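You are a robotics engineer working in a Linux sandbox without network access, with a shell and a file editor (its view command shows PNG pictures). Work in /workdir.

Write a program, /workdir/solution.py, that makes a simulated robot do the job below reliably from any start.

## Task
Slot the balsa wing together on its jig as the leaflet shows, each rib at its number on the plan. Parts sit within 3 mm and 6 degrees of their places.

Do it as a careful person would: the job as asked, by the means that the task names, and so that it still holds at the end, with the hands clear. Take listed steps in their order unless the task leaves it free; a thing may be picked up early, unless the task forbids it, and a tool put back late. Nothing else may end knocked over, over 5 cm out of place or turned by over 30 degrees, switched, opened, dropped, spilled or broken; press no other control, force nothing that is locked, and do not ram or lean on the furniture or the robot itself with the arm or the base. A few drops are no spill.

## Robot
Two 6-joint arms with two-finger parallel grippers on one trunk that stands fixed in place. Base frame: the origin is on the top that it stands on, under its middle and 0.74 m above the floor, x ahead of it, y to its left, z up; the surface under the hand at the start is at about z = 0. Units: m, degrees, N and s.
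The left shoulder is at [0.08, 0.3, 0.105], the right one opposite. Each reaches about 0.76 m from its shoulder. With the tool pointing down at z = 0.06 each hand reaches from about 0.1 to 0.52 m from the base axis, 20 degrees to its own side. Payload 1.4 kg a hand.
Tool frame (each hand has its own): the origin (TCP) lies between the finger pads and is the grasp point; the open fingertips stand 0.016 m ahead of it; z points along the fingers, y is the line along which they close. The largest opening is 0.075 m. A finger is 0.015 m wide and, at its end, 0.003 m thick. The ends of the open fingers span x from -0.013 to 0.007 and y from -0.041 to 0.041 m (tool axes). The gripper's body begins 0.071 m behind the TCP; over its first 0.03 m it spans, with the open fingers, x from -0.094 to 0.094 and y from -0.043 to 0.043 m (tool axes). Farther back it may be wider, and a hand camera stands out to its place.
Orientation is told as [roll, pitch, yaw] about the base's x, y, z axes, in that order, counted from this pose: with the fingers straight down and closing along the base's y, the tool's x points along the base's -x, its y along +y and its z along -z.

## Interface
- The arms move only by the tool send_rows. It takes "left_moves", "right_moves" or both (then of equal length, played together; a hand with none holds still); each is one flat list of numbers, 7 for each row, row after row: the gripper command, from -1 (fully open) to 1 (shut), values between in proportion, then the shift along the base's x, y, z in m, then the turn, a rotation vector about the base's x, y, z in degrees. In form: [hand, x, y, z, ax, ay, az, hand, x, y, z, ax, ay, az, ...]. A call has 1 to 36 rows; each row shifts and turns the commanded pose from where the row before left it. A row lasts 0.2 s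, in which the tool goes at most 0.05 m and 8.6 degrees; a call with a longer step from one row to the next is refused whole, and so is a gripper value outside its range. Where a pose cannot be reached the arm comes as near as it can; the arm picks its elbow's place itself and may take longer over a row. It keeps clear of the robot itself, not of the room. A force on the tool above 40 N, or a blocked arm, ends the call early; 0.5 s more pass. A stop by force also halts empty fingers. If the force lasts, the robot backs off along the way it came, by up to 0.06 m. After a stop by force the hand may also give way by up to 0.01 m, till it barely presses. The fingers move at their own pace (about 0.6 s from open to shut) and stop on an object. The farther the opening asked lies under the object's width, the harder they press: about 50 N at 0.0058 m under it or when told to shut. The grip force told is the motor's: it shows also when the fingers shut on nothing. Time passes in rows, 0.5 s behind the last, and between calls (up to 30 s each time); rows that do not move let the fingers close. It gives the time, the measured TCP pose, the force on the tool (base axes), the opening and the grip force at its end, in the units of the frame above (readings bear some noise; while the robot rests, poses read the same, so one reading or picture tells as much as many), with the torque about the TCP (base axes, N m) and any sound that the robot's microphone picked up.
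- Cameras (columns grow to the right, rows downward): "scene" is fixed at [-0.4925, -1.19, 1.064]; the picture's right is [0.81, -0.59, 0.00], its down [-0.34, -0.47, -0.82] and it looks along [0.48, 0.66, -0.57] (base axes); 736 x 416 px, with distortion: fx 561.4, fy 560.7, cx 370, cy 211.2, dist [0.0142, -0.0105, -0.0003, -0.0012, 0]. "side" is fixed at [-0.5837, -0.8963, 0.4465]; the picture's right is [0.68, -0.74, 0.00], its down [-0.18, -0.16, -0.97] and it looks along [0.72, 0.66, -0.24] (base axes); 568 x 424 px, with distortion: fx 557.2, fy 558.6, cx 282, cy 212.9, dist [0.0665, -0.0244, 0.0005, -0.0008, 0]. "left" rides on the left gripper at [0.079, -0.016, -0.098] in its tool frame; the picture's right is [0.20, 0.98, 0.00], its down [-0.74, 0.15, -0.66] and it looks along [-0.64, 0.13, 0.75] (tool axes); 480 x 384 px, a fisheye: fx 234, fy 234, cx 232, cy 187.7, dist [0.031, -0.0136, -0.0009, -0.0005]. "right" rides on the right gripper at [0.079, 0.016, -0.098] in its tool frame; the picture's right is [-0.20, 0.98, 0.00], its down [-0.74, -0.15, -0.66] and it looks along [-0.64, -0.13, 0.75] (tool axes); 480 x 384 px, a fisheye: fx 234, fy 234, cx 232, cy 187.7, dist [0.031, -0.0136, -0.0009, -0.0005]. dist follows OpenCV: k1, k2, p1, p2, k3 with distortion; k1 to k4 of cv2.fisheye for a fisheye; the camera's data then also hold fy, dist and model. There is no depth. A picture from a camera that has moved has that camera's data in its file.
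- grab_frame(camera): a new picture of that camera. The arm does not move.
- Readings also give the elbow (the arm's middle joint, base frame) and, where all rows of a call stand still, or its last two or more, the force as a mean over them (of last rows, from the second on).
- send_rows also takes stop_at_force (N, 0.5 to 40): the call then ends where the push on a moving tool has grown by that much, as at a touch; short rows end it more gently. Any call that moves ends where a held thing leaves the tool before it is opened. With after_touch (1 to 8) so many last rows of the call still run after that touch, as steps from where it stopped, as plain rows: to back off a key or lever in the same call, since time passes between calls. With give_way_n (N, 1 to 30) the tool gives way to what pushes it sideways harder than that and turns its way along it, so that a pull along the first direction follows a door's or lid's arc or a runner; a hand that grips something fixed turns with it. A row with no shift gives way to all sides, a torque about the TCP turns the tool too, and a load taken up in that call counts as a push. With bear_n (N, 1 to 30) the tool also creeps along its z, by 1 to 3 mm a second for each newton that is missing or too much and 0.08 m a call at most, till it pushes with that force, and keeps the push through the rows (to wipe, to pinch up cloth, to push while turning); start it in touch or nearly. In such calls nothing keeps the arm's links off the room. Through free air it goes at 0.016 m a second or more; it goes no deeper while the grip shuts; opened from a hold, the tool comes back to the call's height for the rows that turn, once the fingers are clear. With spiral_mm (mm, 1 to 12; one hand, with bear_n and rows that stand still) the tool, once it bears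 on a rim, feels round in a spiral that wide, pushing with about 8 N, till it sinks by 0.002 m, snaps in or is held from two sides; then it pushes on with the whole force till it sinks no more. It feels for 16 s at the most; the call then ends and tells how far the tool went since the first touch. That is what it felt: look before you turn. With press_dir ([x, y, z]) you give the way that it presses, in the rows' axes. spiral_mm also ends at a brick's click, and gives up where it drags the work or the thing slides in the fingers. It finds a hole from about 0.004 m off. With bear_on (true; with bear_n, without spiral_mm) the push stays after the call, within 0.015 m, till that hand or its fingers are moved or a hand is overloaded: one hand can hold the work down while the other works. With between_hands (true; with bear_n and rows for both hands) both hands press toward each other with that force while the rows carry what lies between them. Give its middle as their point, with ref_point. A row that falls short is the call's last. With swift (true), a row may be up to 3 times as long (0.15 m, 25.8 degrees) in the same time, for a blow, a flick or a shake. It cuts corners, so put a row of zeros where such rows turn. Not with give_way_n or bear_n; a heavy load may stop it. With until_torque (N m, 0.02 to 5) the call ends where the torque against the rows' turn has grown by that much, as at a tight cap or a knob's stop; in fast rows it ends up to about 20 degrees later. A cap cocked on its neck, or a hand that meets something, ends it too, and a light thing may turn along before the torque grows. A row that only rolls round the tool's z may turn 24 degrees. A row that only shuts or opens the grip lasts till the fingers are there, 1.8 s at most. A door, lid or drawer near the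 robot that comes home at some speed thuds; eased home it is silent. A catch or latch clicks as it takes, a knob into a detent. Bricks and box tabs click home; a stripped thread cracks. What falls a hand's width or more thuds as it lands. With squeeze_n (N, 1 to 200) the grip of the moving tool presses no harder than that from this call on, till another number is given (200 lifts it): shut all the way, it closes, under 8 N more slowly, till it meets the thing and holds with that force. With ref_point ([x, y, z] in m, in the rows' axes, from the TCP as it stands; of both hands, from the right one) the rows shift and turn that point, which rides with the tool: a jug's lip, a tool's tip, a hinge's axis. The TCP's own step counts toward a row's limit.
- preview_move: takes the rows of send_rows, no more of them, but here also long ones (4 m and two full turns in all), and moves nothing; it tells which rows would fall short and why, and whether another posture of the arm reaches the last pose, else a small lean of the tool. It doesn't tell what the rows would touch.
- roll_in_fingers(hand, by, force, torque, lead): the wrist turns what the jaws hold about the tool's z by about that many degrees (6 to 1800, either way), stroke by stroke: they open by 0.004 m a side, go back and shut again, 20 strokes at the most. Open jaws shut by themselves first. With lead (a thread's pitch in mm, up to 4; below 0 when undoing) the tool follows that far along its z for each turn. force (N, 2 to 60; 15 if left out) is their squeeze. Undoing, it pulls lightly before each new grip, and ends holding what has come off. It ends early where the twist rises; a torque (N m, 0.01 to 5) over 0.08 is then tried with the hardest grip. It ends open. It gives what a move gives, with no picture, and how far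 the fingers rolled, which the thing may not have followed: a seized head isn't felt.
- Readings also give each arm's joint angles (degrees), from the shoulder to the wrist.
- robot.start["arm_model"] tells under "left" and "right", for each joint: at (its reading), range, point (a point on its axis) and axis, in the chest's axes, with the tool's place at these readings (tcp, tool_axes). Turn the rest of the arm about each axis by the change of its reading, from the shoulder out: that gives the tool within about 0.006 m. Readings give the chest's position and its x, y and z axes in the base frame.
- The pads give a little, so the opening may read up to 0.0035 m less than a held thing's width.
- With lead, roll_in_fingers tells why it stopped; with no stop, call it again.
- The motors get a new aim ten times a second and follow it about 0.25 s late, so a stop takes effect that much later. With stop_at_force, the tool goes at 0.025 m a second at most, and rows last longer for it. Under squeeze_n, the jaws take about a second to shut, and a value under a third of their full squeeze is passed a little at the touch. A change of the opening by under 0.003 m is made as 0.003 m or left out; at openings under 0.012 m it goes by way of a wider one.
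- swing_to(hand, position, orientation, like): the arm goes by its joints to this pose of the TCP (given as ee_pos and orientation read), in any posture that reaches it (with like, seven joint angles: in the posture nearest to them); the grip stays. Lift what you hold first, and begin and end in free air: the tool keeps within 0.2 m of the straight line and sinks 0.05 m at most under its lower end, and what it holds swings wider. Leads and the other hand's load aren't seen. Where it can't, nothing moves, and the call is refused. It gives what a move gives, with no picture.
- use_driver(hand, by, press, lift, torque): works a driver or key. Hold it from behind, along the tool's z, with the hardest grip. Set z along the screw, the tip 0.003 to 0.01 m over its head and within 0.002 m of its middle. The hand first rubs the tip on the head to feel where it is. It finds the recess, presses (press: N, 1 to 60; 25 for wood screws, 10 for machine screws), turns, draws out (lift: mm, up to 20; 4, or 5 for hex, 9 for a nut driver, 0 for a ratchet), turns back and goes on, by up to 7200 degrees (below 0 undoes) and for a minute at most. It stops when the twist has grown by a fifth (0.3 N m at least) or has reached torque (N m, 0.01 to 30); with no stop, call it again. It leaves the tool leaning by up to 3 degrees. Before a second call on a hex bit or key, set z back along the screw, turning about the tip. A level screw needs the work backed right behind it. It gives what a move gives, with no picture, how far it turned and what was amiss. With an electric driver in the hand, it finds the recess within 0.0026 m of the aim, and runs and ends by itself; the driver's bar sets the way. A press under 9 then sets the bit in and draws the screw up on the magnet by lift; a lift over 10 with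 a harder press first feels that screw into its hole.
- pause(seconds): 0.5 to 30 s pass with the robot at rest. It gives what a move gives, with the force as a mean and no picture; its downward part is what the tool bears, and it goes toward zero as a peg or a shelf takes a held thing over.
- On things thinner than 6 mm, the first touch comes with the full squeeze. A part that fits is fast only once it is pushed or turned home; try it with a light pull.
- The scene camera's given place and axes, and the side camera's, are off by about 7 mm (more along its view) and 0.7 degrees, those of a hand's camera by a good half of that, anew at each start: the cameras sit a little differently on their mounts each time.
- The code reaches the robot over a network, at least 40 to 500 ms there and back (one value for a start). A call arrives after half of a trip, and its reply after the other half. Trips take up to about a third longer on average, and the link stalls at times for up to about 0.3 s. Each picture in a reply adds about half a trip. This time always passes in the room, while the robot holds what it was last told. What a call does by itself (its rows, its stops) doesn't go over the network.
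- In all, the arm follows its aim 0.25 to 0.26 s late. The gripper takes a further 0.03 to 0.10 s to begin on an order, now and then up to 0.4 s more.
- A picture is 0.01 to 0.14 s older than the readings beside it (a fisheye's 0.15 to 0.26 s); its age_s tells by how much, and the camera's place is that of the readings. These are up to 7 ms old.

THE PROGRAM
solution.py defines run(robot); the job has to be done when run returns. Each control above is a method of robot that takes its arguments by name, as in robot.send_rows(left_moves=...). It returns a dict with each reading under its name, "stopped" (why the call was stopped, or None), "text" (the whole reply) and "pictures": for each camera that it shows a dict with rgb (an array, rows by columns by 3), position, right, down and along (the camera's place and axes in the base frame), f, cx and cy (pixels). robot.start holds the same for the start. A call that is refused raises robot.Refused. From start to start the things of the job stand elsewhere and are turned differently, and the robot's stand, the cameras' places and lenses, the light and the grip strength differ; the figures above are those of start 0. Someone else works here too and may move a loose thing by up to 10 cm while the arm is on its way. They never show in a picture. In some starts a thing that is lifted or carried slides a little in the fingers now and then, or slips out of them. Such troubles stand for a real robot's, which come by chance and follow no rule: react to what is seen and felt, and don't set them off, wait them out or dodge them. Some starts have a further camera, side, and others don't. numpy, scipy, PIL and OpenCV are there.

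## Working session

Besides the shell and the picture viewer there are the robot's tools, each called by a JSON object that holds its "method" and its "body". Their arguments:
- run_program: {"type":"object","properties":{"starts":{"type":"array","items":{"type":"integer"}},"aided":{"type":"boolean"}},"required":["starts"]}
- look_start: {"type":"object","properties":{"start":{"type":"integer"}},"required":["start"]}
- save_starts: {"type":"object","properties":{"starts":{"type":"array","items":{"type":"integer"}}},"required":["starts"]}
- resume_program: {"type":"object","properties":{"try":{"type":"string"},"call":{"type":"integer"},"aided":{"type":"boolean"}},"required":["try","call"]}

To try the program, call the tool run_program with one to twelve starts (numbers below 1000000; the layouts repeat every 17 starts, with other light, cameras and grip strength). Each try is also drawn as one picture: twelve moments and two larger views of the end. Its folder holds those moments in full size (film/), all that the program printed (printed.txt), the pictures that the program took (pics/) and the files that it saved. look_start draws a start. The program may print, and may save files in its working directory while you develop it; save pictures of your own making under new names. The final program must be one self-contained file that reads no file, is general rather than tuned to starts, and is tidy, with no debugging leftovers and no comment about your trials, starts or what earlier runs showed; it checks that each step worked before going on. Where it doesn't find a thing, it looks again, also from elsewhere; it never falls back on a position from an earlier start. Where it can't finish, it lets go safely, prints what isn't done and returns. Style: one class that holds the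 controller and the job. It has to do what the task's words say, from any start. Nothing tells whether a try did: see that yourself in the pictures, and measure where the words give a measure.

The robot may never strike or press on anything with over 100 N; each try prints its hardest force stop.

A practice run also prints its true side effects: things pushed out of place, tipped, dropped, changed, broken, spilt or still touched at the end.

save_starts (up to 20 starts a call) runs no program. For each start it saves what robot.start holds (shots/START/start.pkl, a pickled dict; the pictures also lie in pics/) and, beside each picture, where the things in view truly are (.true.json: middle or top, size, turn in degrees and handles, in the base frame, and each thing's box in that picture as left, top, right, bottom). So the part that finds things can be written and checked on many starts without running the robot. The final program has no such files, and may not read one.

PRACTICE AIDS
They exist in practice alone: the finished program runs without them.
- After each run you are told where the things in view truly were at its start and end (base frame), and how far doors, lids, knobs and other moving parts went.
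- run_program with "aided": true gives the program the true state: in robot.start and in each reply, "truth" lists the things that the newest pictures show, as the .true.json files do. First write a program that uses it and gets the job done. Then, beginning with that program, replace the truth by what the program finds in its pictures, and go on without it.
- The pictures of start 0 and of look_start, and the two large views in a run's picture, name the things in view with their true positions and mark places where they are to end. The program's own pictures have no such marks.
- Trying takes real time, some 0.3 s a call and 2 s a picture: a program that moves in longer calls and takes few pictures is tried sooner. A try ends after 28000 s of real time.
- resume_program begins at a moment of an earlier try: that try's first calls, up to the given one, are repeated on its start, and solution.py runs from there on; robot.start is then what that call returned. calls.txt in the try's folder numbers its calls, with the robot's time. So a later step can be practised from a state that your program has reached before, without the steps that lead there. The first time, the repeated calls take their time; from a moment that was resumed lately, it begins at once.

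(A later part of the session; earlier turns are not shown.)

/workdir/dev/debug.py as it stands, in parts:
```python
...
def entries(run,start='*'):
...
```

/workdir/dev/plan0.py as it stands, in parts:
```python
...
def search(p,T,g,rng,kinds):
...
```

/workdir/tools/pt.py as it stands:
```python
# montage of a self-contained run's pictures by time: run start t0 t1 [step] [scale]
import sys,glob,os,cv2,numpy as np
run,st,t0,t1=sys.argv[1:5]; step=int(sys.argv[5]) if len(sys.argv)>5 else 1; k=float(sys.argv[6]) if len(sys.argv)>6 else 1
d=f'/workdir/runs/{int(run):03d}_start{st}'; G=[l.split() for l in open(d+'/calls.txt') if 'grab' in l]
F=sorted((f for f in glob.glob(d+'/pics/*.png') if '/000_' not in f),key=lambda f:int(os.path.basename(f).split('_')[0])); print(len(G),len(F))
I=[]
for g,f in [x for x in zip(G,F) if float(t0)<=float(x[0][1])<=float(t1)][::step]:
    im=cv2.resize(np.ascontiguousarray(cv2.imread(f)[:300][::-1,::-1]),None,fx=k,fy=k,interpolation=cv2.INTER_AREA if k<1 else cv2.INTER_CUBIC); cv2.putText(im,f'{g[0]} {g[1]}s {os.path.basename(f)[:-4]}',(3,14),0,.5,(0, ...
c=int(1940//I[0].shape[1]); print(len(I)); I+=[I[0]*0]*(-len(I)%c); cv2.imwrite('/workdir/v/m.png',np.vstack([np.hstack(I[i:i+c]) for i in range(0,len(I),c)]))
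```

View /workdir/v/m.png

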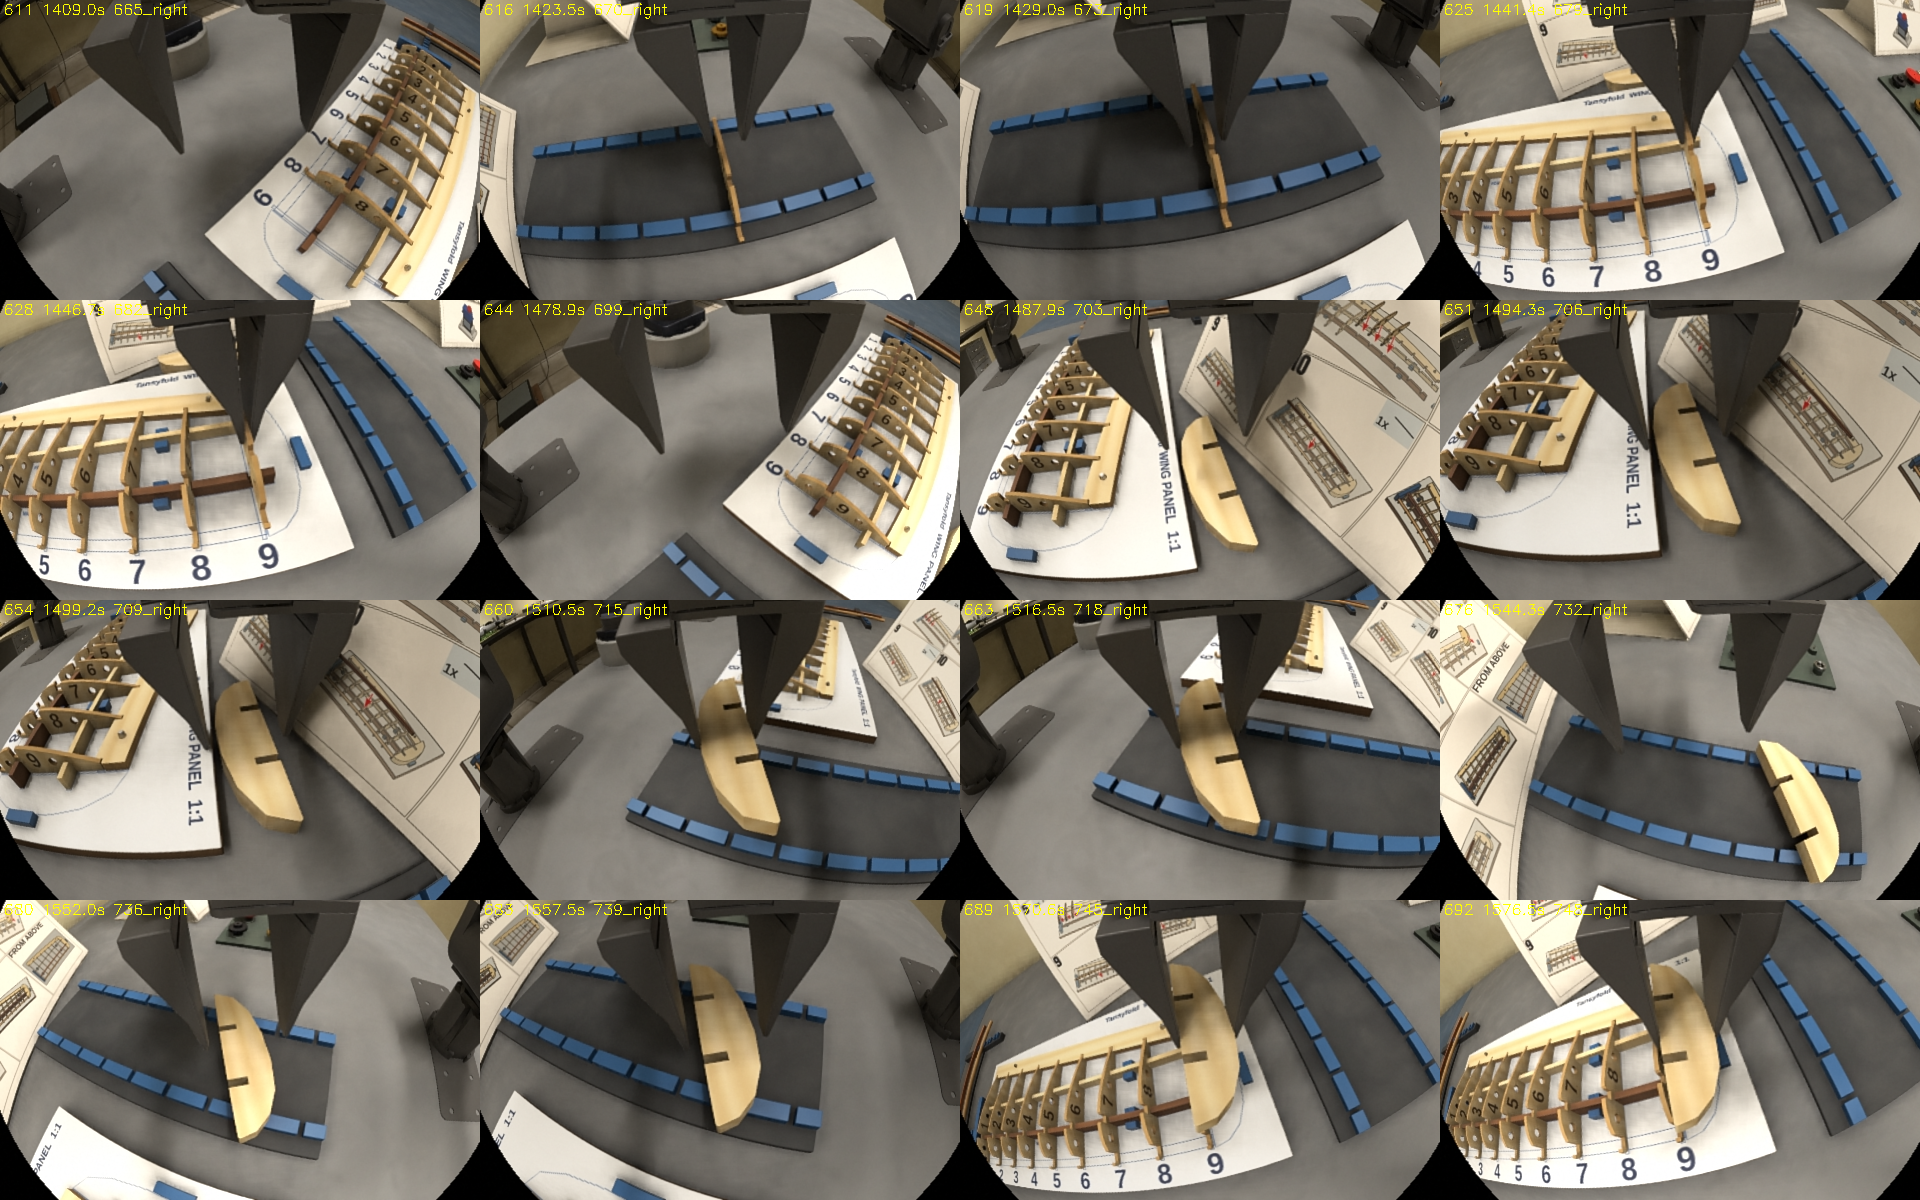

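```bash
cd /workdir && python tools/pt.py 33 611 1575 1770 1 1; sed -n 690,712p runs/033_start611/calls.txt | cut -c1-150
```

```text
347 347
16
690 1572.6 s send_rows
691 1576.2 s send_rows
692 1576.5 s grab_frame
693 1578.8 s send_rows
694 1580.8 s send_rows
695 1583.3 s send_rows
696 1585.3 s send_rows
697 1588.0 s send_rows
698 1590.0 s send_rows
699 1592.5 s send_rows
700 1594.4 s send_rows
701 1596.4 s send_rows
702 1598.4 s send_rows
703 1599.3 s send_rows
704 1600.8 s send_rows
705 1602.3 s send_rows
706 1603.3 s send_rows
707 1609.5 s send_rows
708 1609.8 s grab_frame
709 1617.0 s send_rows
710 1619.8 s send_rows
711 1620.8 s send_rows
712 1624.0 s send_rows
```

View /workdir/v/m.png

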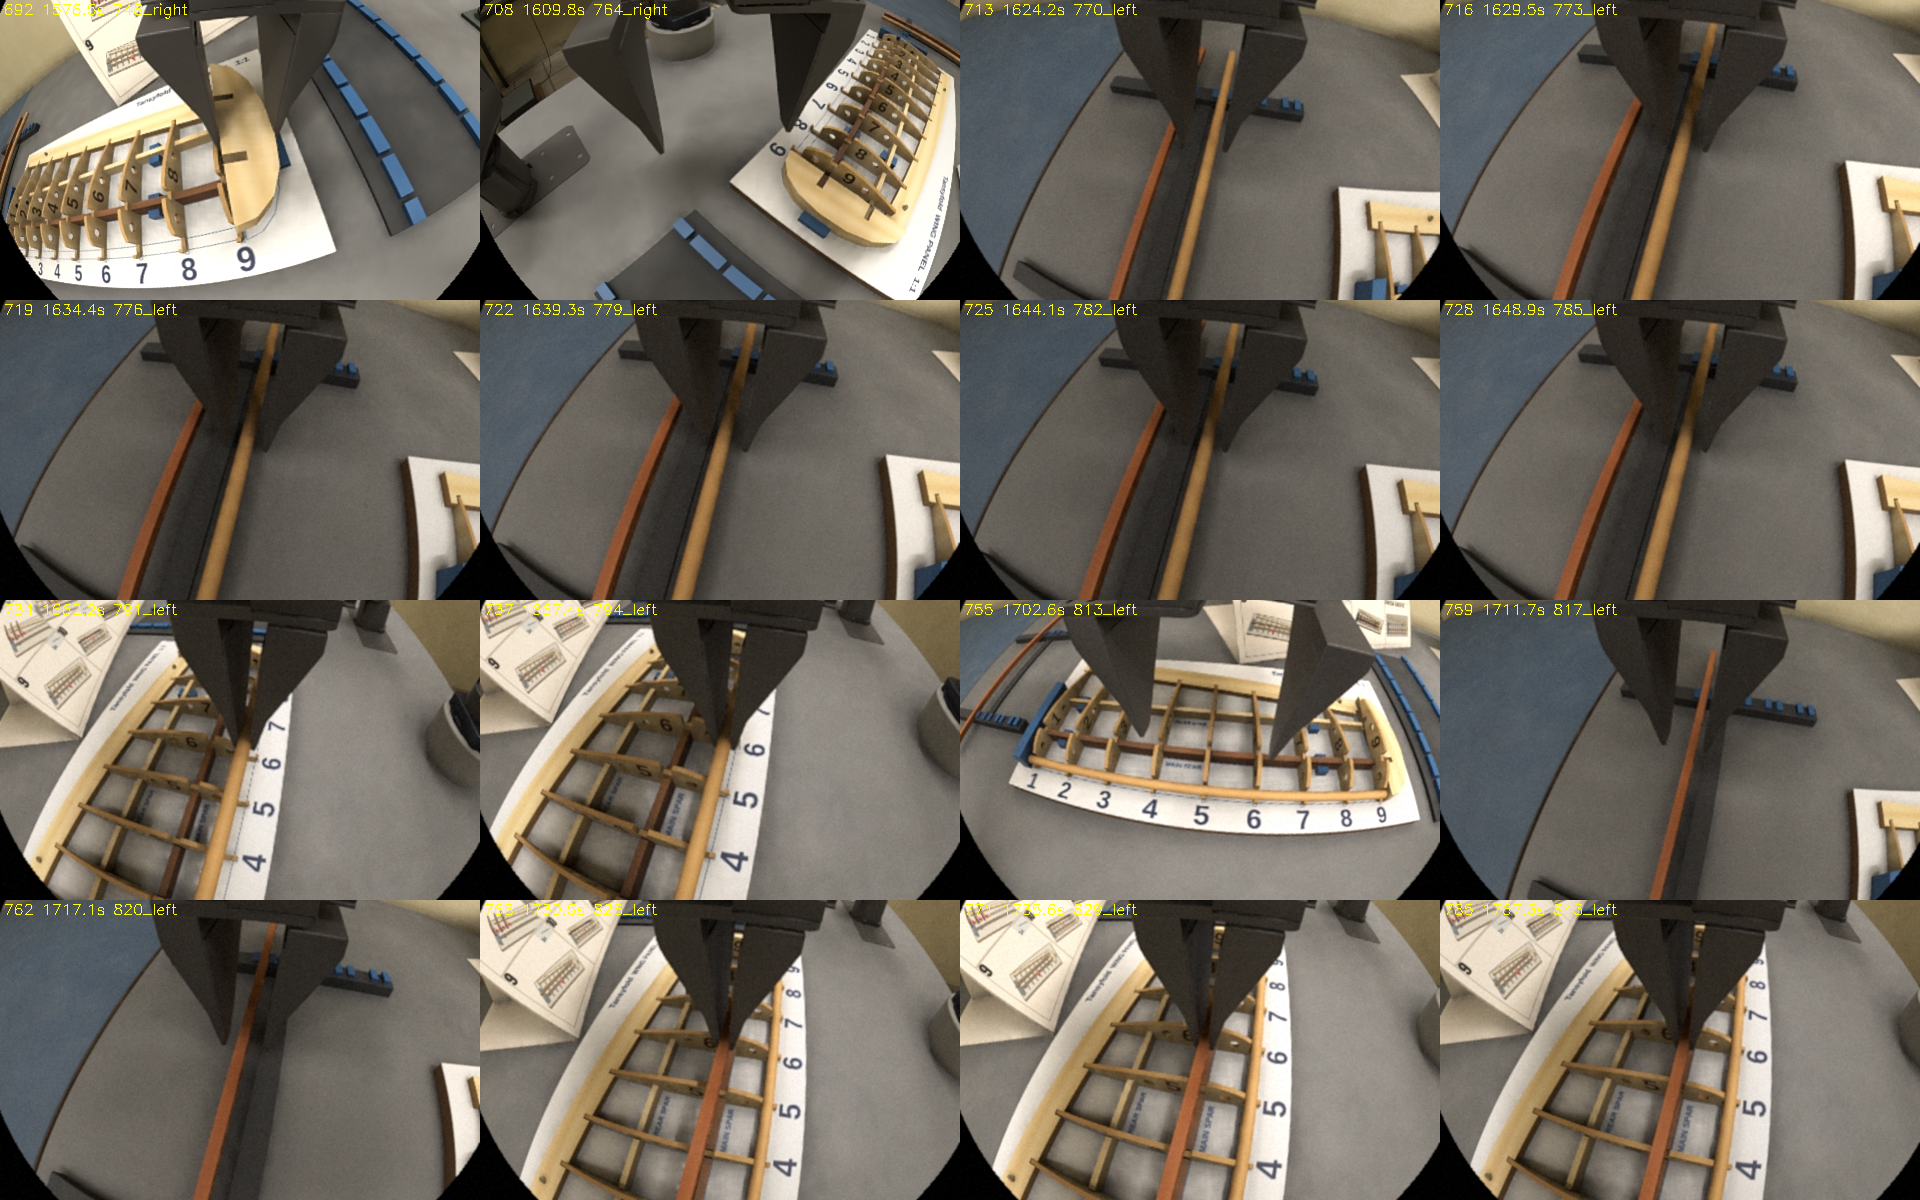

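```bash
cd /workdir && python tools/pt.py 33 611 1760 1946 1 1.34; sed -n 771,850p runs/033_start611/calls.txt | awk '{printf "%s:%s%s ", $1,$2,($4=="grab_frame"?"G":"")}'
```

```text
347 347
9
771:1735.6G 772:1738.0 773:1740.0 774:1742.0 775:1744.0 776:1746.0 777:1748.0 778:1749.9 779:1751.9 780:1753.9 781:1761.1 782:1763.0 783:1765.0 784:1767.0 785:1767.3G 786:1769.8 787:1771.7 788:1773.7 789:1775.7 790:1777.6 791:1779.6 792:1781.5 793:1788.7 794:1790.7 795:1792.6 796:1794.6 797:1794.9G 798:1797.2 799:1799.2 800:1801.1 801:1803.1 802:1805.1 803:1807.0 804:1809.0 805:1811.0 806:1818.2 807:1820.1 808:1822.1 809:1824.1 810:1826.0 811:1828.0 812:1830.0 813:1831.9 814:1833.9 815:1834.2G 816:1836.5 817:1838.5 818:1840.4 819:1842.4 820:1844.4 821:1846.3 822:1853.5 823:1855.5 824:1857.5 825:1859.5 826:1860.4 827:1861.9 828:1863.5 829:1864.5 830:1869.2 831:1869.4G 832:1876.7 833:1877.0G 834:1882.0 835:1883.0 836:1886.1 837:1886.4G 838:1888.4 839:1891.5 840:1891.8G 841:1895.0 842:1896.6 843:1898.5 844:1900.5 845:1902.5 846:1909.8 847:1911.7 848:1913.7 849:1915.7 850:1922.8 
```

View /workdir/v/m.png

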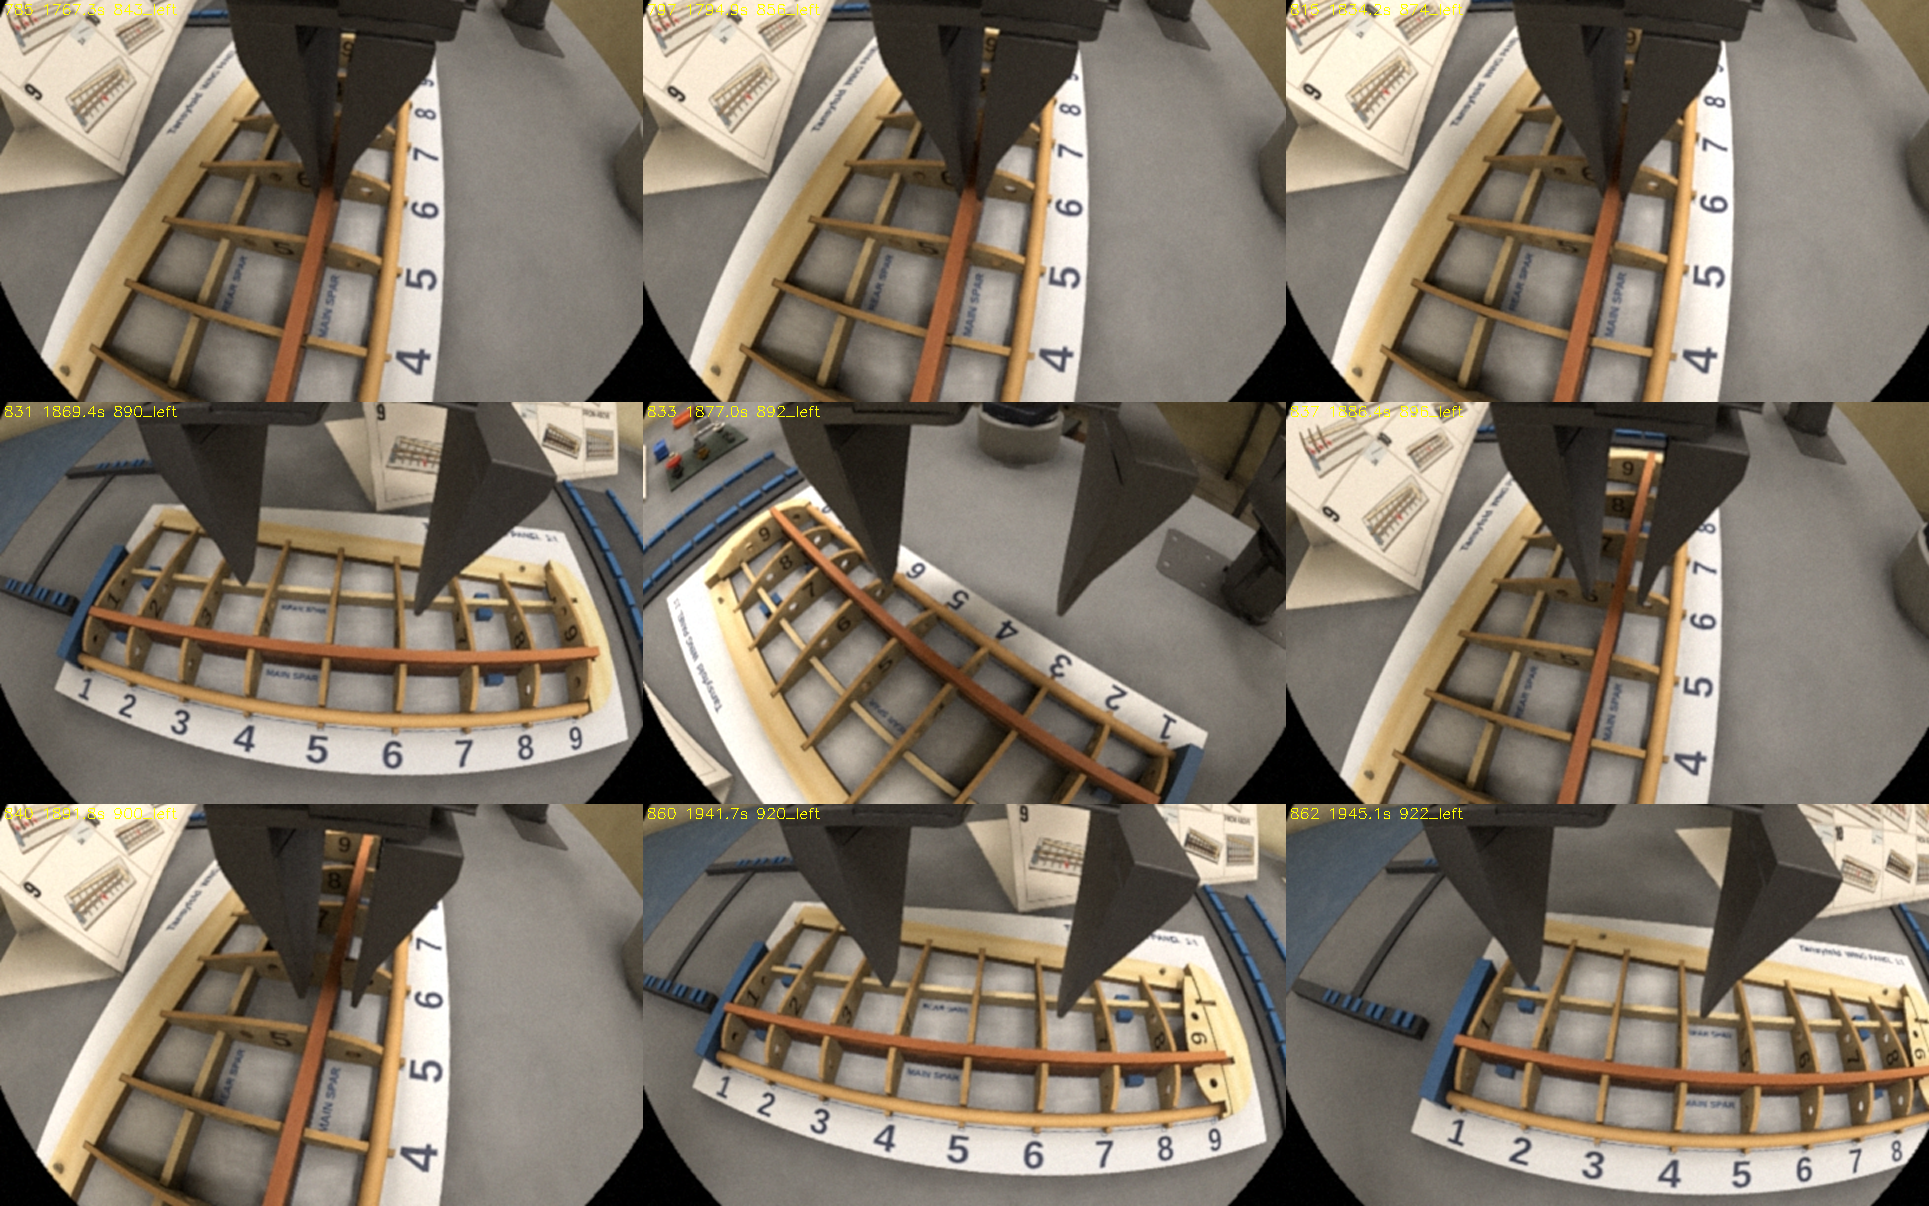

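```bash
cd /workdir && cat > /tmp/z.py <<'E'
import cv2,numpy as np
d='/workdir/runs/033_start611/pics/'
def c(n,x0,y0,w=130,h=130):
    im=cv2.imread(d+n+'.png')[:300][::-1,::-1][y0:y0+h,x0:x0+w]
    im=cv2.resize(np.ascontiguousarray(im),None,fx=4.5,fy=4.5,interpolation=cv2.INTER_CUBIC); cv2.putText(im,n,(3,14),0,.5,(0,255,255),1); return im
I=[c('699_right',300,140),c('764_right',300,120),c('813_left',345,80),c('890_left',345,100),c('892_left',30,60),c('920_left',345,100)]
cv2.imwrite('/workdir/v/m.png',np.vstack([np.hstack(I[:3]),np.hstack(I[3:])]))
E
python /tmp/z.py
```

```text
(no output)
```

View /workdir/v/m.png

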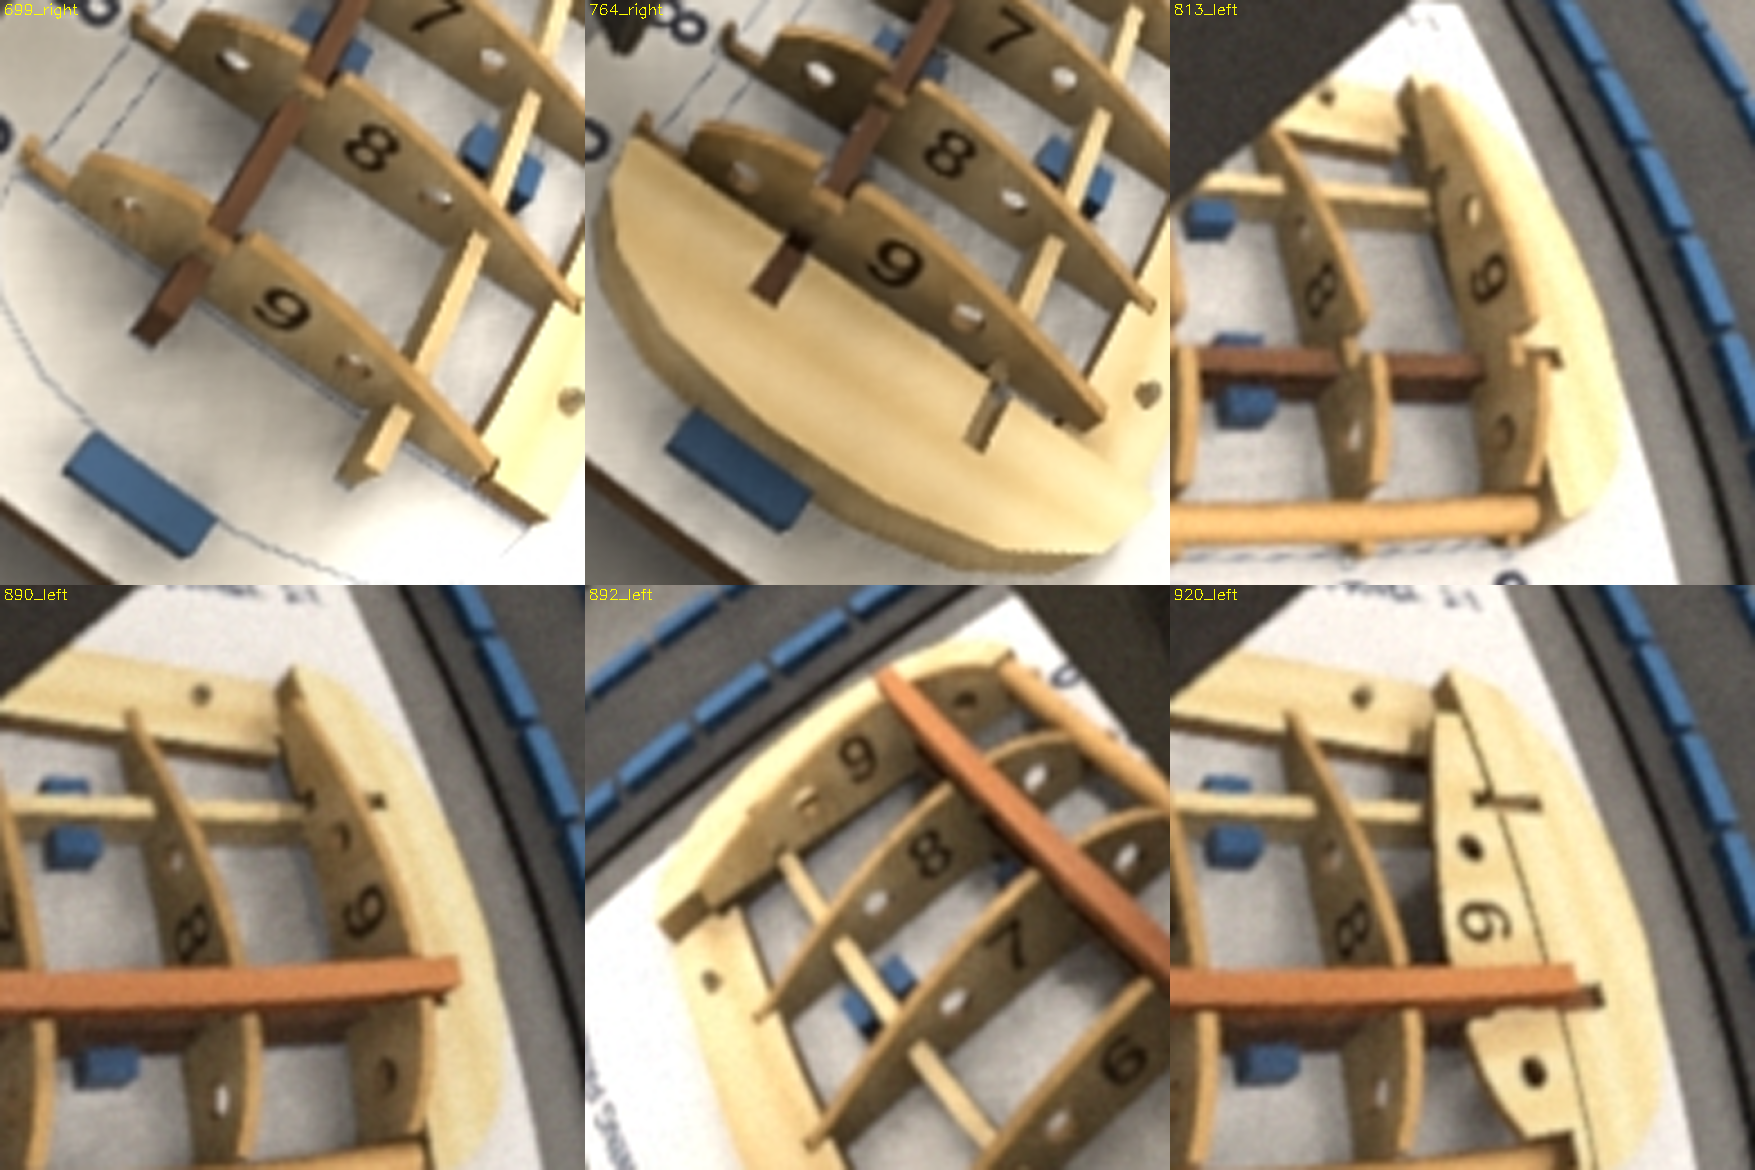

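```bash
cd /workdir && sed -n 60,170p src/a_geometry.py; sed -n 262,276p src/d_builder.py; cat tools/t18.py; cat dev/debug.py
```

```text
    return turn(*np.eye(3)[axis] * angle)


def levelled(frame):
    return shift(*frame[:3, 3]) @ turn(yaw=np.arctan2(frame[1, 0], frame[0, 0]) / DEG)


def inverse(frame):
    return pose(-frame[:3, :3].T @ frame[:3, 3], frame[:3, :3].T)


def apply(frame, points):
    return np.asarray(points) @ frame[:3, :3].T + frame[:3, 3]


def nudged(frame, step):
    """The frame after a shift and a rotation vector in its own axes."""
    return frame @ pose(step[:3], Rotation.from_rotvec(step[3:]).as_matrix())


def own_step(old, new):
    """The step, in its own axes, that takes one frame to another."""
    change = inverse(old) @ new
    return np.r_[change[:3, 3], Rotation.from_matrix(change[:3, :3]).as_rotvec()]


def moved(frame, step):
    """The frame after a shift and a rotation vector in its parent's axes."""
    return pose(frame[:3, 3] + step[:3], Rotation.from_rotvec(step[3:]).as_matrix() @ frame[:3, :3])


def base_step(old, new):
    """The steps, in the parent's axes, that take frames to others."""
    change = Rotation.from_matrix(new[..., :3, :3] @ np.swapaxes(old[..., :3, :3], -1, -2))
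    return np.concatenate([new[..., :3, 3] - old[..., :3, 3], change.as_rotvec()], -1)


def adjoint(frame):
    axes = frame[:3, :3]
    return np.block([[axes, skew(frame[:3, 3]) @ axes], [np.zeros((3, 3)), axes]])


def doubt(millimetres, degrees):
    """The covariance of a pose from its spreads along and about its axes."""
    return np.diag(np.r_[np.ones(3) * millimetres * MM, np.ones(3) * degrees * DEG] ** 2)


def spread(counts):
    """For runs of these lengths: each element's run and its index within it."""
    run = np.repeat(np.arange(len(counts)), counts)
    return run, np.arange(len(run)) - np.repeat(np.cumsum(counts) - counts, counts)


# -------------------------------------------------------------- kinematics

def make_chain(start, hand):
    model = start["arm_model"][hand]
    chest = pose_from_axes(start["chest position"], start["chest axes"])
    real = norm(model["axis"]) > 0.5
    return Record(home=np.radians(model["at"])[real], limits=np.radians(model["range"])[real].T,
                  points=apply(chest, model["point"])[real],
                  axes=unit(np.array(model["axis"])[real] @ chest[:3, :3].T),
                  tool=chest @ pose_from_axes(model["tcp"], model["tool_axes"]))


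def forward(chain, joints):
    """Tool poses and their Jacobians (base axes) for one or many sets of joint angles."""
    frame = np.broadcast_to(np.eye(4), joints.shape[:-1] + (4, 4))
    points, axes = [], []
    for point, axis, angle in zip(chain.points, chain.axes, (joints - chain.home).T):
        points.append(frame[..., :3, :3] @ point + frame[..., :3, 3])
        axes.append(frame[..., :3, :3] @ axis)
        screw = np.zeros((4, 4))
        screw[:3, :3], screw[:3, 3] = skew(axis), skew(point) @ axis
        angle = np.asarray(angle)[..., None, None]
        frame = frame @ (np.eye(4) + np.sin(angle) * screw + (1 - np.cos(angle)) * (screw @ screw))
    frame = frame @ chain.tool
    points, axes = np.stack(points, -1), np.stack(axes, -1)
    return frame, np.concatenate([np.cross(axes, frame[..., :3, 3:] - points, axis=-2), axes], -2)


def backward(chain, tools):
    """Joint angles for one or many tool poses, and whether they get there; they may lie a little past the limits."""
    joints = np.broadcast_to(chain.home, tools.shape[:-2] + (6,)).copy()
    weight, excess = np.repeat([1, 0.2], 3), np.array([10, 10, 0, 10, 0, 10]) * DEG
    away = tools[..., :3, 3] - chain.points[0]
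    joints[..., 0] = np.arctan2(away[..., 1], away[..., 0]) * chain.axes[0, 2]
    frames, slopes = forward(chain, joints)
    joints[..., 5] += (base_step(frames, tools)[..., 3:] * slopes[..., 3:, 5]).sum(-1)
    for _ in range(25):
        frames, slopes = forward(chain, joints)
        miss = base_step(frames, tools) * weight
        if abs(miss).max() < 1e-6:
            break
        slopes = np.swapaxes(slopes, -1, -2) * weight
        step = np.linalg.solve(slopes @ np.swapaxes(slopes, -1, -2) + 1e-5 * np.eye(6), slopes @ miss[..., None])
        step = step[..., 0] / np.maximum(1, abs(step).max(-2) / 0.4)
        joints = np.clip(joints + step, chain.limits[0] - excess, chain.limits[1] + excess)
    return joints, norm(miss) < 1e-4


def rows_for(steps, speed):
    """How many rows each of these steps takes."""
    return np.maximum(norm(steps[:, :3]) / 0.035, norm(steps[:, 3:]) / (7 * DEG)) / speed


def within_reach(chain, tools):
    """These poses, or the nearest that keep every joint off its limits."""
    return forward(chain, backward(chain, tools)[0].clip(chain.limits[0] + 2 * DEG, chain.limits[1] - 2 * DEG))[0]


        self.covariance[:, block] *= kept
        self.loosen(f"{hand} slack", np.diag(SLACK ** 2) * (1 - kept ** 2))
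        self.loosen(f"{hand} offset", np.eye(6) * (0.01 * DEG) ** 2)

    def commands_for(self, hand, tools, shake=0):
        """What to command so that the tool truly gets to these poses; a shake frees the joints' friction."""
        arm = self.arms[hand]
        joints = backward(arm.chain, self.where(None, f"{hand} foot") @ tools)[0] - arm.offset - arm.slack
        joints += (shake * (-1) ** np.arange(len(tools)))[:, None] * SHAKE
        return within_reach(arm.chain, np.array([moved(tool, arm.trim) for tool in forward(arm.chain, joints)[0]]))

    def move(self, hand, *tools, speed=1.0, rest=2):
        """Go through these poses on straight lines, turning the way that the wrist can without dipping the load."""
        arm, commands = self.arms[hand], []
        corners = np.array([arm.command, *self.commands_for(hand, tools)])
# dry run of the handling code with an ideal robot and no vision
import sys,re; sys.path[:0]=['/workdir/dev','/workdir/tools']
from debug import *
run,st,n=int(sys.argv[1]),sys.argv[2],int(sys.argv[3])
R=Replay(run,st); b,h,_=at(0,0,n,R); b.out=open('/tmp/o.txt','w')
for nm in ('tip block','main spar'):
    x,y,_=apply(b.where(nm,'jig'),b.shapes[nm].corners).T; b.far_limit=max(b.far_limit,*(x+.02)*(abs(y)<.19))
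print('far',round(b.far_limit,3))
class Fake:
    Refused=ValueError; n=0; truth={}; rows=0
    def __init__(s): s.cmd={h:b.arms[h].command.copy() for h in HANDS}; s.r=dict(b.reading); s.r['text']=''; s.far=0
    def dump(s,e): pass
    def send_rows(s,**a):
        s.n+=1
        for h in HANDS:
            for r in np.array(a.get(h+'_moves',[])).reshape(-1,7):
                assert norm(r[1:4])<=.05 and norm(r[4:])<=8.6 and abs(r[0])<=1,r
                s.cmd[h]=moved(s.cmd[h],r[1:]*np.repeat([1,DEG],3)); s.rows+=1
                T=b.where(None,'jig')@b.where(h+' foot')@forward(b.arms[h].chain,backward(b.arms[h].chain,s.cmd[h])[0]+b.arms[h].offset)[0]
                P=apply(T,np.vstack([GRIPPER_BODY,[0,0,.016]]+[apply(b.things[n].frame,b.shapes[n].corners) for n in b.carried_by(h)])); P=P[abs(P[:,1])<.22]
                if len(P): s.far=max(s.far,(P[:,0]-P[:,2]/2).max())
                s.r[h+'_finger_gap']=(1-r[0])/2*.075 if r[0]<1 else b.parts[s.name].width-.0005
            s.r[h+'_ee_pos']=s.cmd[h][:3,3]; s.r[h+'_orientation']=Rotation.from_matrix((s.cmd[h]@DOWN)[:3,:3]).as_euler('xyz',degrees=True); s.r[h+'_contact_force']=[0,0,0]
        return dict(s.r)
b.robot=F=Fake(); b.watch=lambda *a:None; b.troubles=(RuntimeError,); b.sink=lambda h,n,d,z:b.follow(h,n,d,0)[0]; b.lower0=b.lower
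for name in ORDER:
    F.name=name; F.far=0; t=time.process_time(); n0,r0=F.n,F.rows
    b.fit(name); print(short(name),F.n-n0,F.rows-r0,round(F.far*1e3),end='; ')
b.out.close(); os.system("echo; grep -E 'plan (ma|ti)|TROU' /tmp/o.txt")
"""Development wrapper: logs, snapshots, truth comparison."""
import os; os.environ['OMP_NUM_THREADS']='1'; os.environ['OPENBLAS_NUM_THREADS']='1'
import sys,pickle,copy,time,traceback,glob
import numpy as np, cv2
cv2.setNumThreads(1)
try:
    from threadpoolctl import threadpool_limits; threadpool_limits(1)
except Exception: pass
import wing
from wing import *
np.set_printoptions(precision=2,suppress=True,linewidth=220,legacy='1.25')
STATIC=('robot','parts','shapes','fingers','fine_grid','coarse_grid','out','hull','troubles')
import __main__
if not hasattr(__main__,'Refused'): __main__.Refused=ValueError
def mmdeg(s): return np.asarray(s)/np.repeat([MM,DEG],3)
class Tap:
    def __init__(s,r): s.r=r; s.start=r.start; s.Refused=r.Refused; s.n=0; s.truth={}; s.f=open('log.pkl','wb'); s.note('start',{},r.start)
    def note(s,k,a,r):
        for t in r.get('truth') or []: s.truth[t['name']]=t
        r=dict(r)
        if k!='start' and r.get('pictures'): r['pictures']={c:{**p,'rgb':None} for c,p in r['pictures'].items()}
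        s.dump(dict(kind=k,n=s.n,args=a,r=r))
    def dump(s,e): pickle.dump(e,s.f); s.f.flush()
    def __getattr__(s,k):
        def f(**a):
            s.n+=1; r=getattr(s.r,k)(**a); s.note(k,a,r); return r
        return f
def snapshot(b):
    d={k:v for k,v in b.__dict__.items() if k not in STATIC and k not in('arms','views')}
    d['reading']={k:v for k,v in d['reading'].items() if k!='pictures'}
    d['arms']={h:{k:v for k,v in a.__dict__.items() if k!='lens'} for h,a in b.arms.items()}
    d['blur']={h:getattr(a.lens,'blur',None) for h,a in b.arms.items()}
    return copy.deepcopy(d)
def restore(b,d):
    d=copy.deepcopy(d)
    for h,a in d.pop('arms').items(): b.arms[h].__dict__.update(a)
    for h,x in d.pop('blur').items():
        if x: b.arms[h].lens.blur=x
    b.__dict__.update(d)
def entries(run,start='*'):
    d=glob.glob(f'/workdir/runs/{run:03d}_start{start}')[0]; out=[]
    with open(d+'/log.pkl','rb') as f:
        while True:
            try: e=pickle.load(f)
            except Exception: break
            e['dir']=d; out.append(e)
    files=sorted((f for f in glob.glob(d+'/pics/*.png') if not os.path.basename(f).startswith('000_')),key=lambda f:int(os.path.basename(f).split('_')[0]))
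    g=[e for e in out if e['kind']=='grab_frame']
    for e,f in zip(g,files[len(files)-len(g):] if len(files)>=len(g) else files): e['file']=f
    return out
def withpic(e):
    r=dict(e['r'])
    if e['kind']=='grab_frame':
        c=e['args']['camera']; r['pictures']={c:{**r['pictures'][c],'rgb':cv2.imread(e['file'])[...,::-1].copy()}}
    return r
class Replay:
    Refused=ValueError
    def __init__(s,run,start='*'): s.E=entries(run,start); s.start=s.E[0]['r']; s.calls={e['n']:e for e in s.E if e['kind'] not in('start','snap')}; s.snaps={e['n']:e['d'] for e in s.E if e['kind']=='snap'}; s.n=0; s.truth={}
    def dump(s,e): pass
    def __getattr__(s,k):
        def f(**a):
            s.n+=1
            if s.n not in s.calls or s.calls[s.n]['kind']!=k: raise EOFError(f'replay diverged at {s.n} {k}')
            r=withpic(s.calls[s.n])
            for t in r.get('truth') or []: s.truth[t['name']]=t
            return r
        return f
NUM='one two three four five six seven eight nine'.split()
TRUE={'main spar':'main spar','rear spar':'rear spar','trailing edge':'trailing edge strip','dowel':'leading edge dowel','top spar':'top spar','tip block':'wing tip block',**{f'rib {i+1}':f'number {n} rib' for i,n in enumerate(NUM)}}
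def short(n): return ''.join(w[:2] for w in n.split())
class Dbg(WingBuilder):
    out=None
    def say(s,*a): print(f'[{s.robot.n}]',*a,file=s.out or sys.stdout,flush=True)
    def measure(s,v,name,*a,**k):
        f=super().measure(v,name,*a,**k); v.__dict__.setdefault('fits',{})[name]=f; return f
    def snap(s,hand):
        v=super().snap(hand); v.fits={}; return v
    def look(s,hand,*a,**k):
        s.robot.dump(dict(kind='snap',n=s.robot.n,d=snapshot(s)))
        v=super().look(hand,*a,**k)
        s.say('  look',hand[0],' '.join(f"{short(n)}:{f.match*100:.0f}/{f.size:.0f}"+(f"s{f.surprise:.0f}" if f.surprise>3 else '')+('' if f.good else '!') for n,f in v.fits.items() if f))
        return v
    def vs_truth(s,name):
        t=s.robot.truth.get(TRUE[name])
        if not t or name not in s.things: return None
        c=s.shapes[name].corners; return (apply(s.where(name),(c.min(0)+c.max(0))/2)-t['centre'])/MM
    def truly(s,name):
        t=s.robot.truth.get(TRUE[name])
        if not t: return None
        c=apply(s.parts[name].seat,s.shapes[name].corners); y=-0.0105+0.1*(s.where('jig')[1,3]>0.04)
        return (np.array(t['centre'])-(c.min(0)+c.max(0))/2-[0.271,y,0])/MM,t['yaw'],t['tilt'],t['foot_top_z']
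def overlay(b,v,rgb,k=2,trial=()):
    d=b.sketch(v,trial); L=cv2.resize(d.labels.astype(np.float32),None,fx=k/2,fy=k/2,interpolation=cv2.INTER_NEAREST)
    im=cv2.resize(np.ascontiguousarray(rgb[:v.lens.rows]),None,fx=k,fy=k,interpolation=cv2.INTER_CUBIC)
    for n in d.placed:
        m=edge_marks(v,d,n,v.lens.inside if n in b.fingers else v.clear)
        if not m: continue
        T=d.placed[n][1]; off,q,_=edge_candidates(v,m,T,2); h=(q/(1+(off/.7)**2)**2).max(1)
        for p,x in zip(in_picture(v.lens,m,T)[0],h): cv2.circle(im,tuple(int(a) for a in((p+.5)*k-.5)*16),7*k,(0,255,0) if x>.5 else (255,255,0) if x>.15 else (255,0,0),-1,cv2.LINE_AA,4)
    return np.ascontiguousarray(im[::-1,::-1])
def go(robot,job=None,resume=None,cls=Dbg):
    t=time.process_time(); w=time.time()
    if resume:
        old=Replay(*resume[:2]); now=robot.start
        class P:
            start=old.start; Refused=robot.Refused
            def __getattr__(s,k): return getattr(robot,k)
        b=cls(Tap(P())); restore(b,old.snaps[resume[2]]); b.robot.n=resume[2]
    else: b=cls(Tap(robot))
    b.out=open('dbg.txt','w')
    try: (job or cls.run)(b)
    except Exception as e: print("EXC",repr(e)); traceback.print_exc(file=b.out)
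    b.robot.dump(dict(kind='snap',n=b.robot.n,d=snapshot(b)))
    print('calls',b.robot.n,'sim',b.reading['time_s'],'cpu',round(time.process_time()-t),'wall',round(time.time()-w)); b.out.close()
def at(run,start,n,R=None):
    """The builder just before the look that is call n, and that look."""
    R=R or Replay(run,start); b=Dbg(R); restore(b,R.snaps[n-1]); R.n=n-1; e=R.calls[n]; h=e['args']['camera']
    return b,h,withpic(e)['pictures'][h]['rgb']
```

```bash
cd /workdir && sed -n 276,290p src/d_builder.py; cat > /tmp/r9.py <<'E'
import sys,re; sys.path[:0]=['/workdir/dev','/workdir/tools']
from debug import *
for f in sorted(glob.glob('/workdir/runs/0[23]*/log.pkl')):
    run,st=re.search(r'(\d+)_start(\d+)',f).groups()
    if int(run) not in (20,21,22,31,32): continue
    L=open(f[:-7]+'dbg.txt').read().splitlines()
    n=[int(re.match(r'\[(\d+)',l)[1]) for l in L if '] state tip block' in l]
    nd=[int(re.match(r'\[(\d+)',l)[1]) for l in L if '] plan dowel' in l]
    if not nd: continue
    E=entries(int(run),st); tr={}; z=[]
    for e in E:
        if e['kind']=='snap': continue
        for t in e['r'].get('truth') or []: tr[t['name']]=t
        if e['n']==nd[0]: break
    print(run,st,[round(tr[f'number {k} rib']['centre'][2]*1e3,1) for k in ('seven','eight','nine')],tr['number nine rib']['tilt'],end=' | ')
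E
python /tmp/r9.py
```

```text
        corners = np.array([arm.command, *self.commands_for(hand, tools)])
        joints, share = backward(arm.chain, corners)[0], np.linspace(0, 1, 200)[:, None]
        for start, end, first, last in zip(corners, corners[1:], joints, joints[1:]):
            frames = forward(arm.chain, first + (last - first) * share)[0]
            frames[:, :3, 3] = start[:3, 3] + (end[:3, 3] - start[:3, 3]) * share
            lows = self.lowest(hand, frames)
            frames[:, 2, 3] += (min(lows[0], lows[-1]) - lows).clip(0)
            frames = within_reach(arm.chain, frames)
            rows = np.cumsum(rows_for(base_step(frames[:-1], frames[1:]), speed))
            commands += list(frames[1:][np.searchsorted(rows, np.linspace(0, rows[-1], int(rows[-1]) + 2)[1:])])
        self.send(hand, commands, rest)

    def settle(self, hand, tool):
        """Go to a pose near by and shake the joints free of their friction."""
        self.move(hand, tool, speed=0.3, rest=0)
020 131 [18.0, 18.0, 18.0] 0 | 020 132 [18.0, 18.0, 18.0] 0 | 020 133 [18.0, 18.0, 18.0] 0 | 020 134 [18.0, 18.0, 18.0] 0 | 020 137 [18.0, 18.0, 18.0] 0 | 021 138 [24.0, 24.0, 24.0] 3 | 021 139 [24.0, 24.0, 24.0] 3 | 021 140 [24.0, 24.0, 24.0] 5 | 021 141 [24.0, 24.0, 24.0] 6 | 021 143 [24.0, 24.0, 24.0] 5 | 021 144 [24.0, 24.0, 24.0] 0 | 021 145 [24.0, 24.0, 24.0] 0 | 021 146 [24.0, 24.0, 24.0] 2 | 021 147 [24.0, 24.0, 24.0] 4 | 021 152 [24.0, 24.0, 24.0] 2 | 021 154 [24.0, 24.0, 24.0] 5 | 022 200 [24.0, 24.0, 24.0] 6 | 022 201 [24.0, 24.0, 24.0] 0 | 022 202 [24.0, 24.0, 24.0] 6 | 022 203 [24.0, 24.0, 24.0] 0 | 022 204 [24.0, 24.0, 24.0] 4 | 022 205 [24.0, 24.0, 24.0] 0 | 022 206 [24.0, 24.0, 24.0] 2 | 022 207 [24.0, 24.0, 24.0] 3 | 022 208 [24.0, 24.0, 24.0] 4 | 022 209 [24.0, 24.0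, 24.0] 2 | 022 210 [24.0, 24.0, 24.0] 2 | 022 211 [24.0, 24.0, 24.0] 0 | 031 220 [24.0, 24.0, 24.0] 3 | 031 311 [24.0, 24.0, 24.0] 0 | 031 312 [24.0, 24.0, 24.0] 0 | 031 324 [24.0, 24.0, 24.0] 5 | 031 327 [24.0, 24.0, 24.0] 0 | 031 332 [24.0, 24.0, 24.0] 6 | 031 336 [24.0, 24.0, 24.0] 0 | 031 364 [24.0, 24.0, 24.0] 1 | 031 374 [24.0, 24.0, 24.0] 1 | 031 387 [24.0, 24.0, 24.0] 0 | 031 408 [24.0, 24.0, 24.0] 0 | 032 101 [24.0, 24.0, 24.0] 4 | 032 102 [24.0, 24.0, 24.0] 3 | 032 118 [24.0, 24.0, 24.0] 0 | 032 121 [24.0, 24.0, 24.0] 3 | 032 353 [24.0, 24.0, 24.0] 3 | 032 361 [24.0, 24.0, 24.0] 3 | 032 500 [24.0, 24.0, 24.0] 6 | 032 501 [24.0, 24.0, 24.0] 0 | 032 502 [24.0, 24.0, 24.0] 3 | 032 503 [24.0, 24.0, 24.0] 0 | 032 504 [24.0, 24.0, 24.0] 4 | 032 505 [24.0, 24.0, 24.0] 6 | 
```

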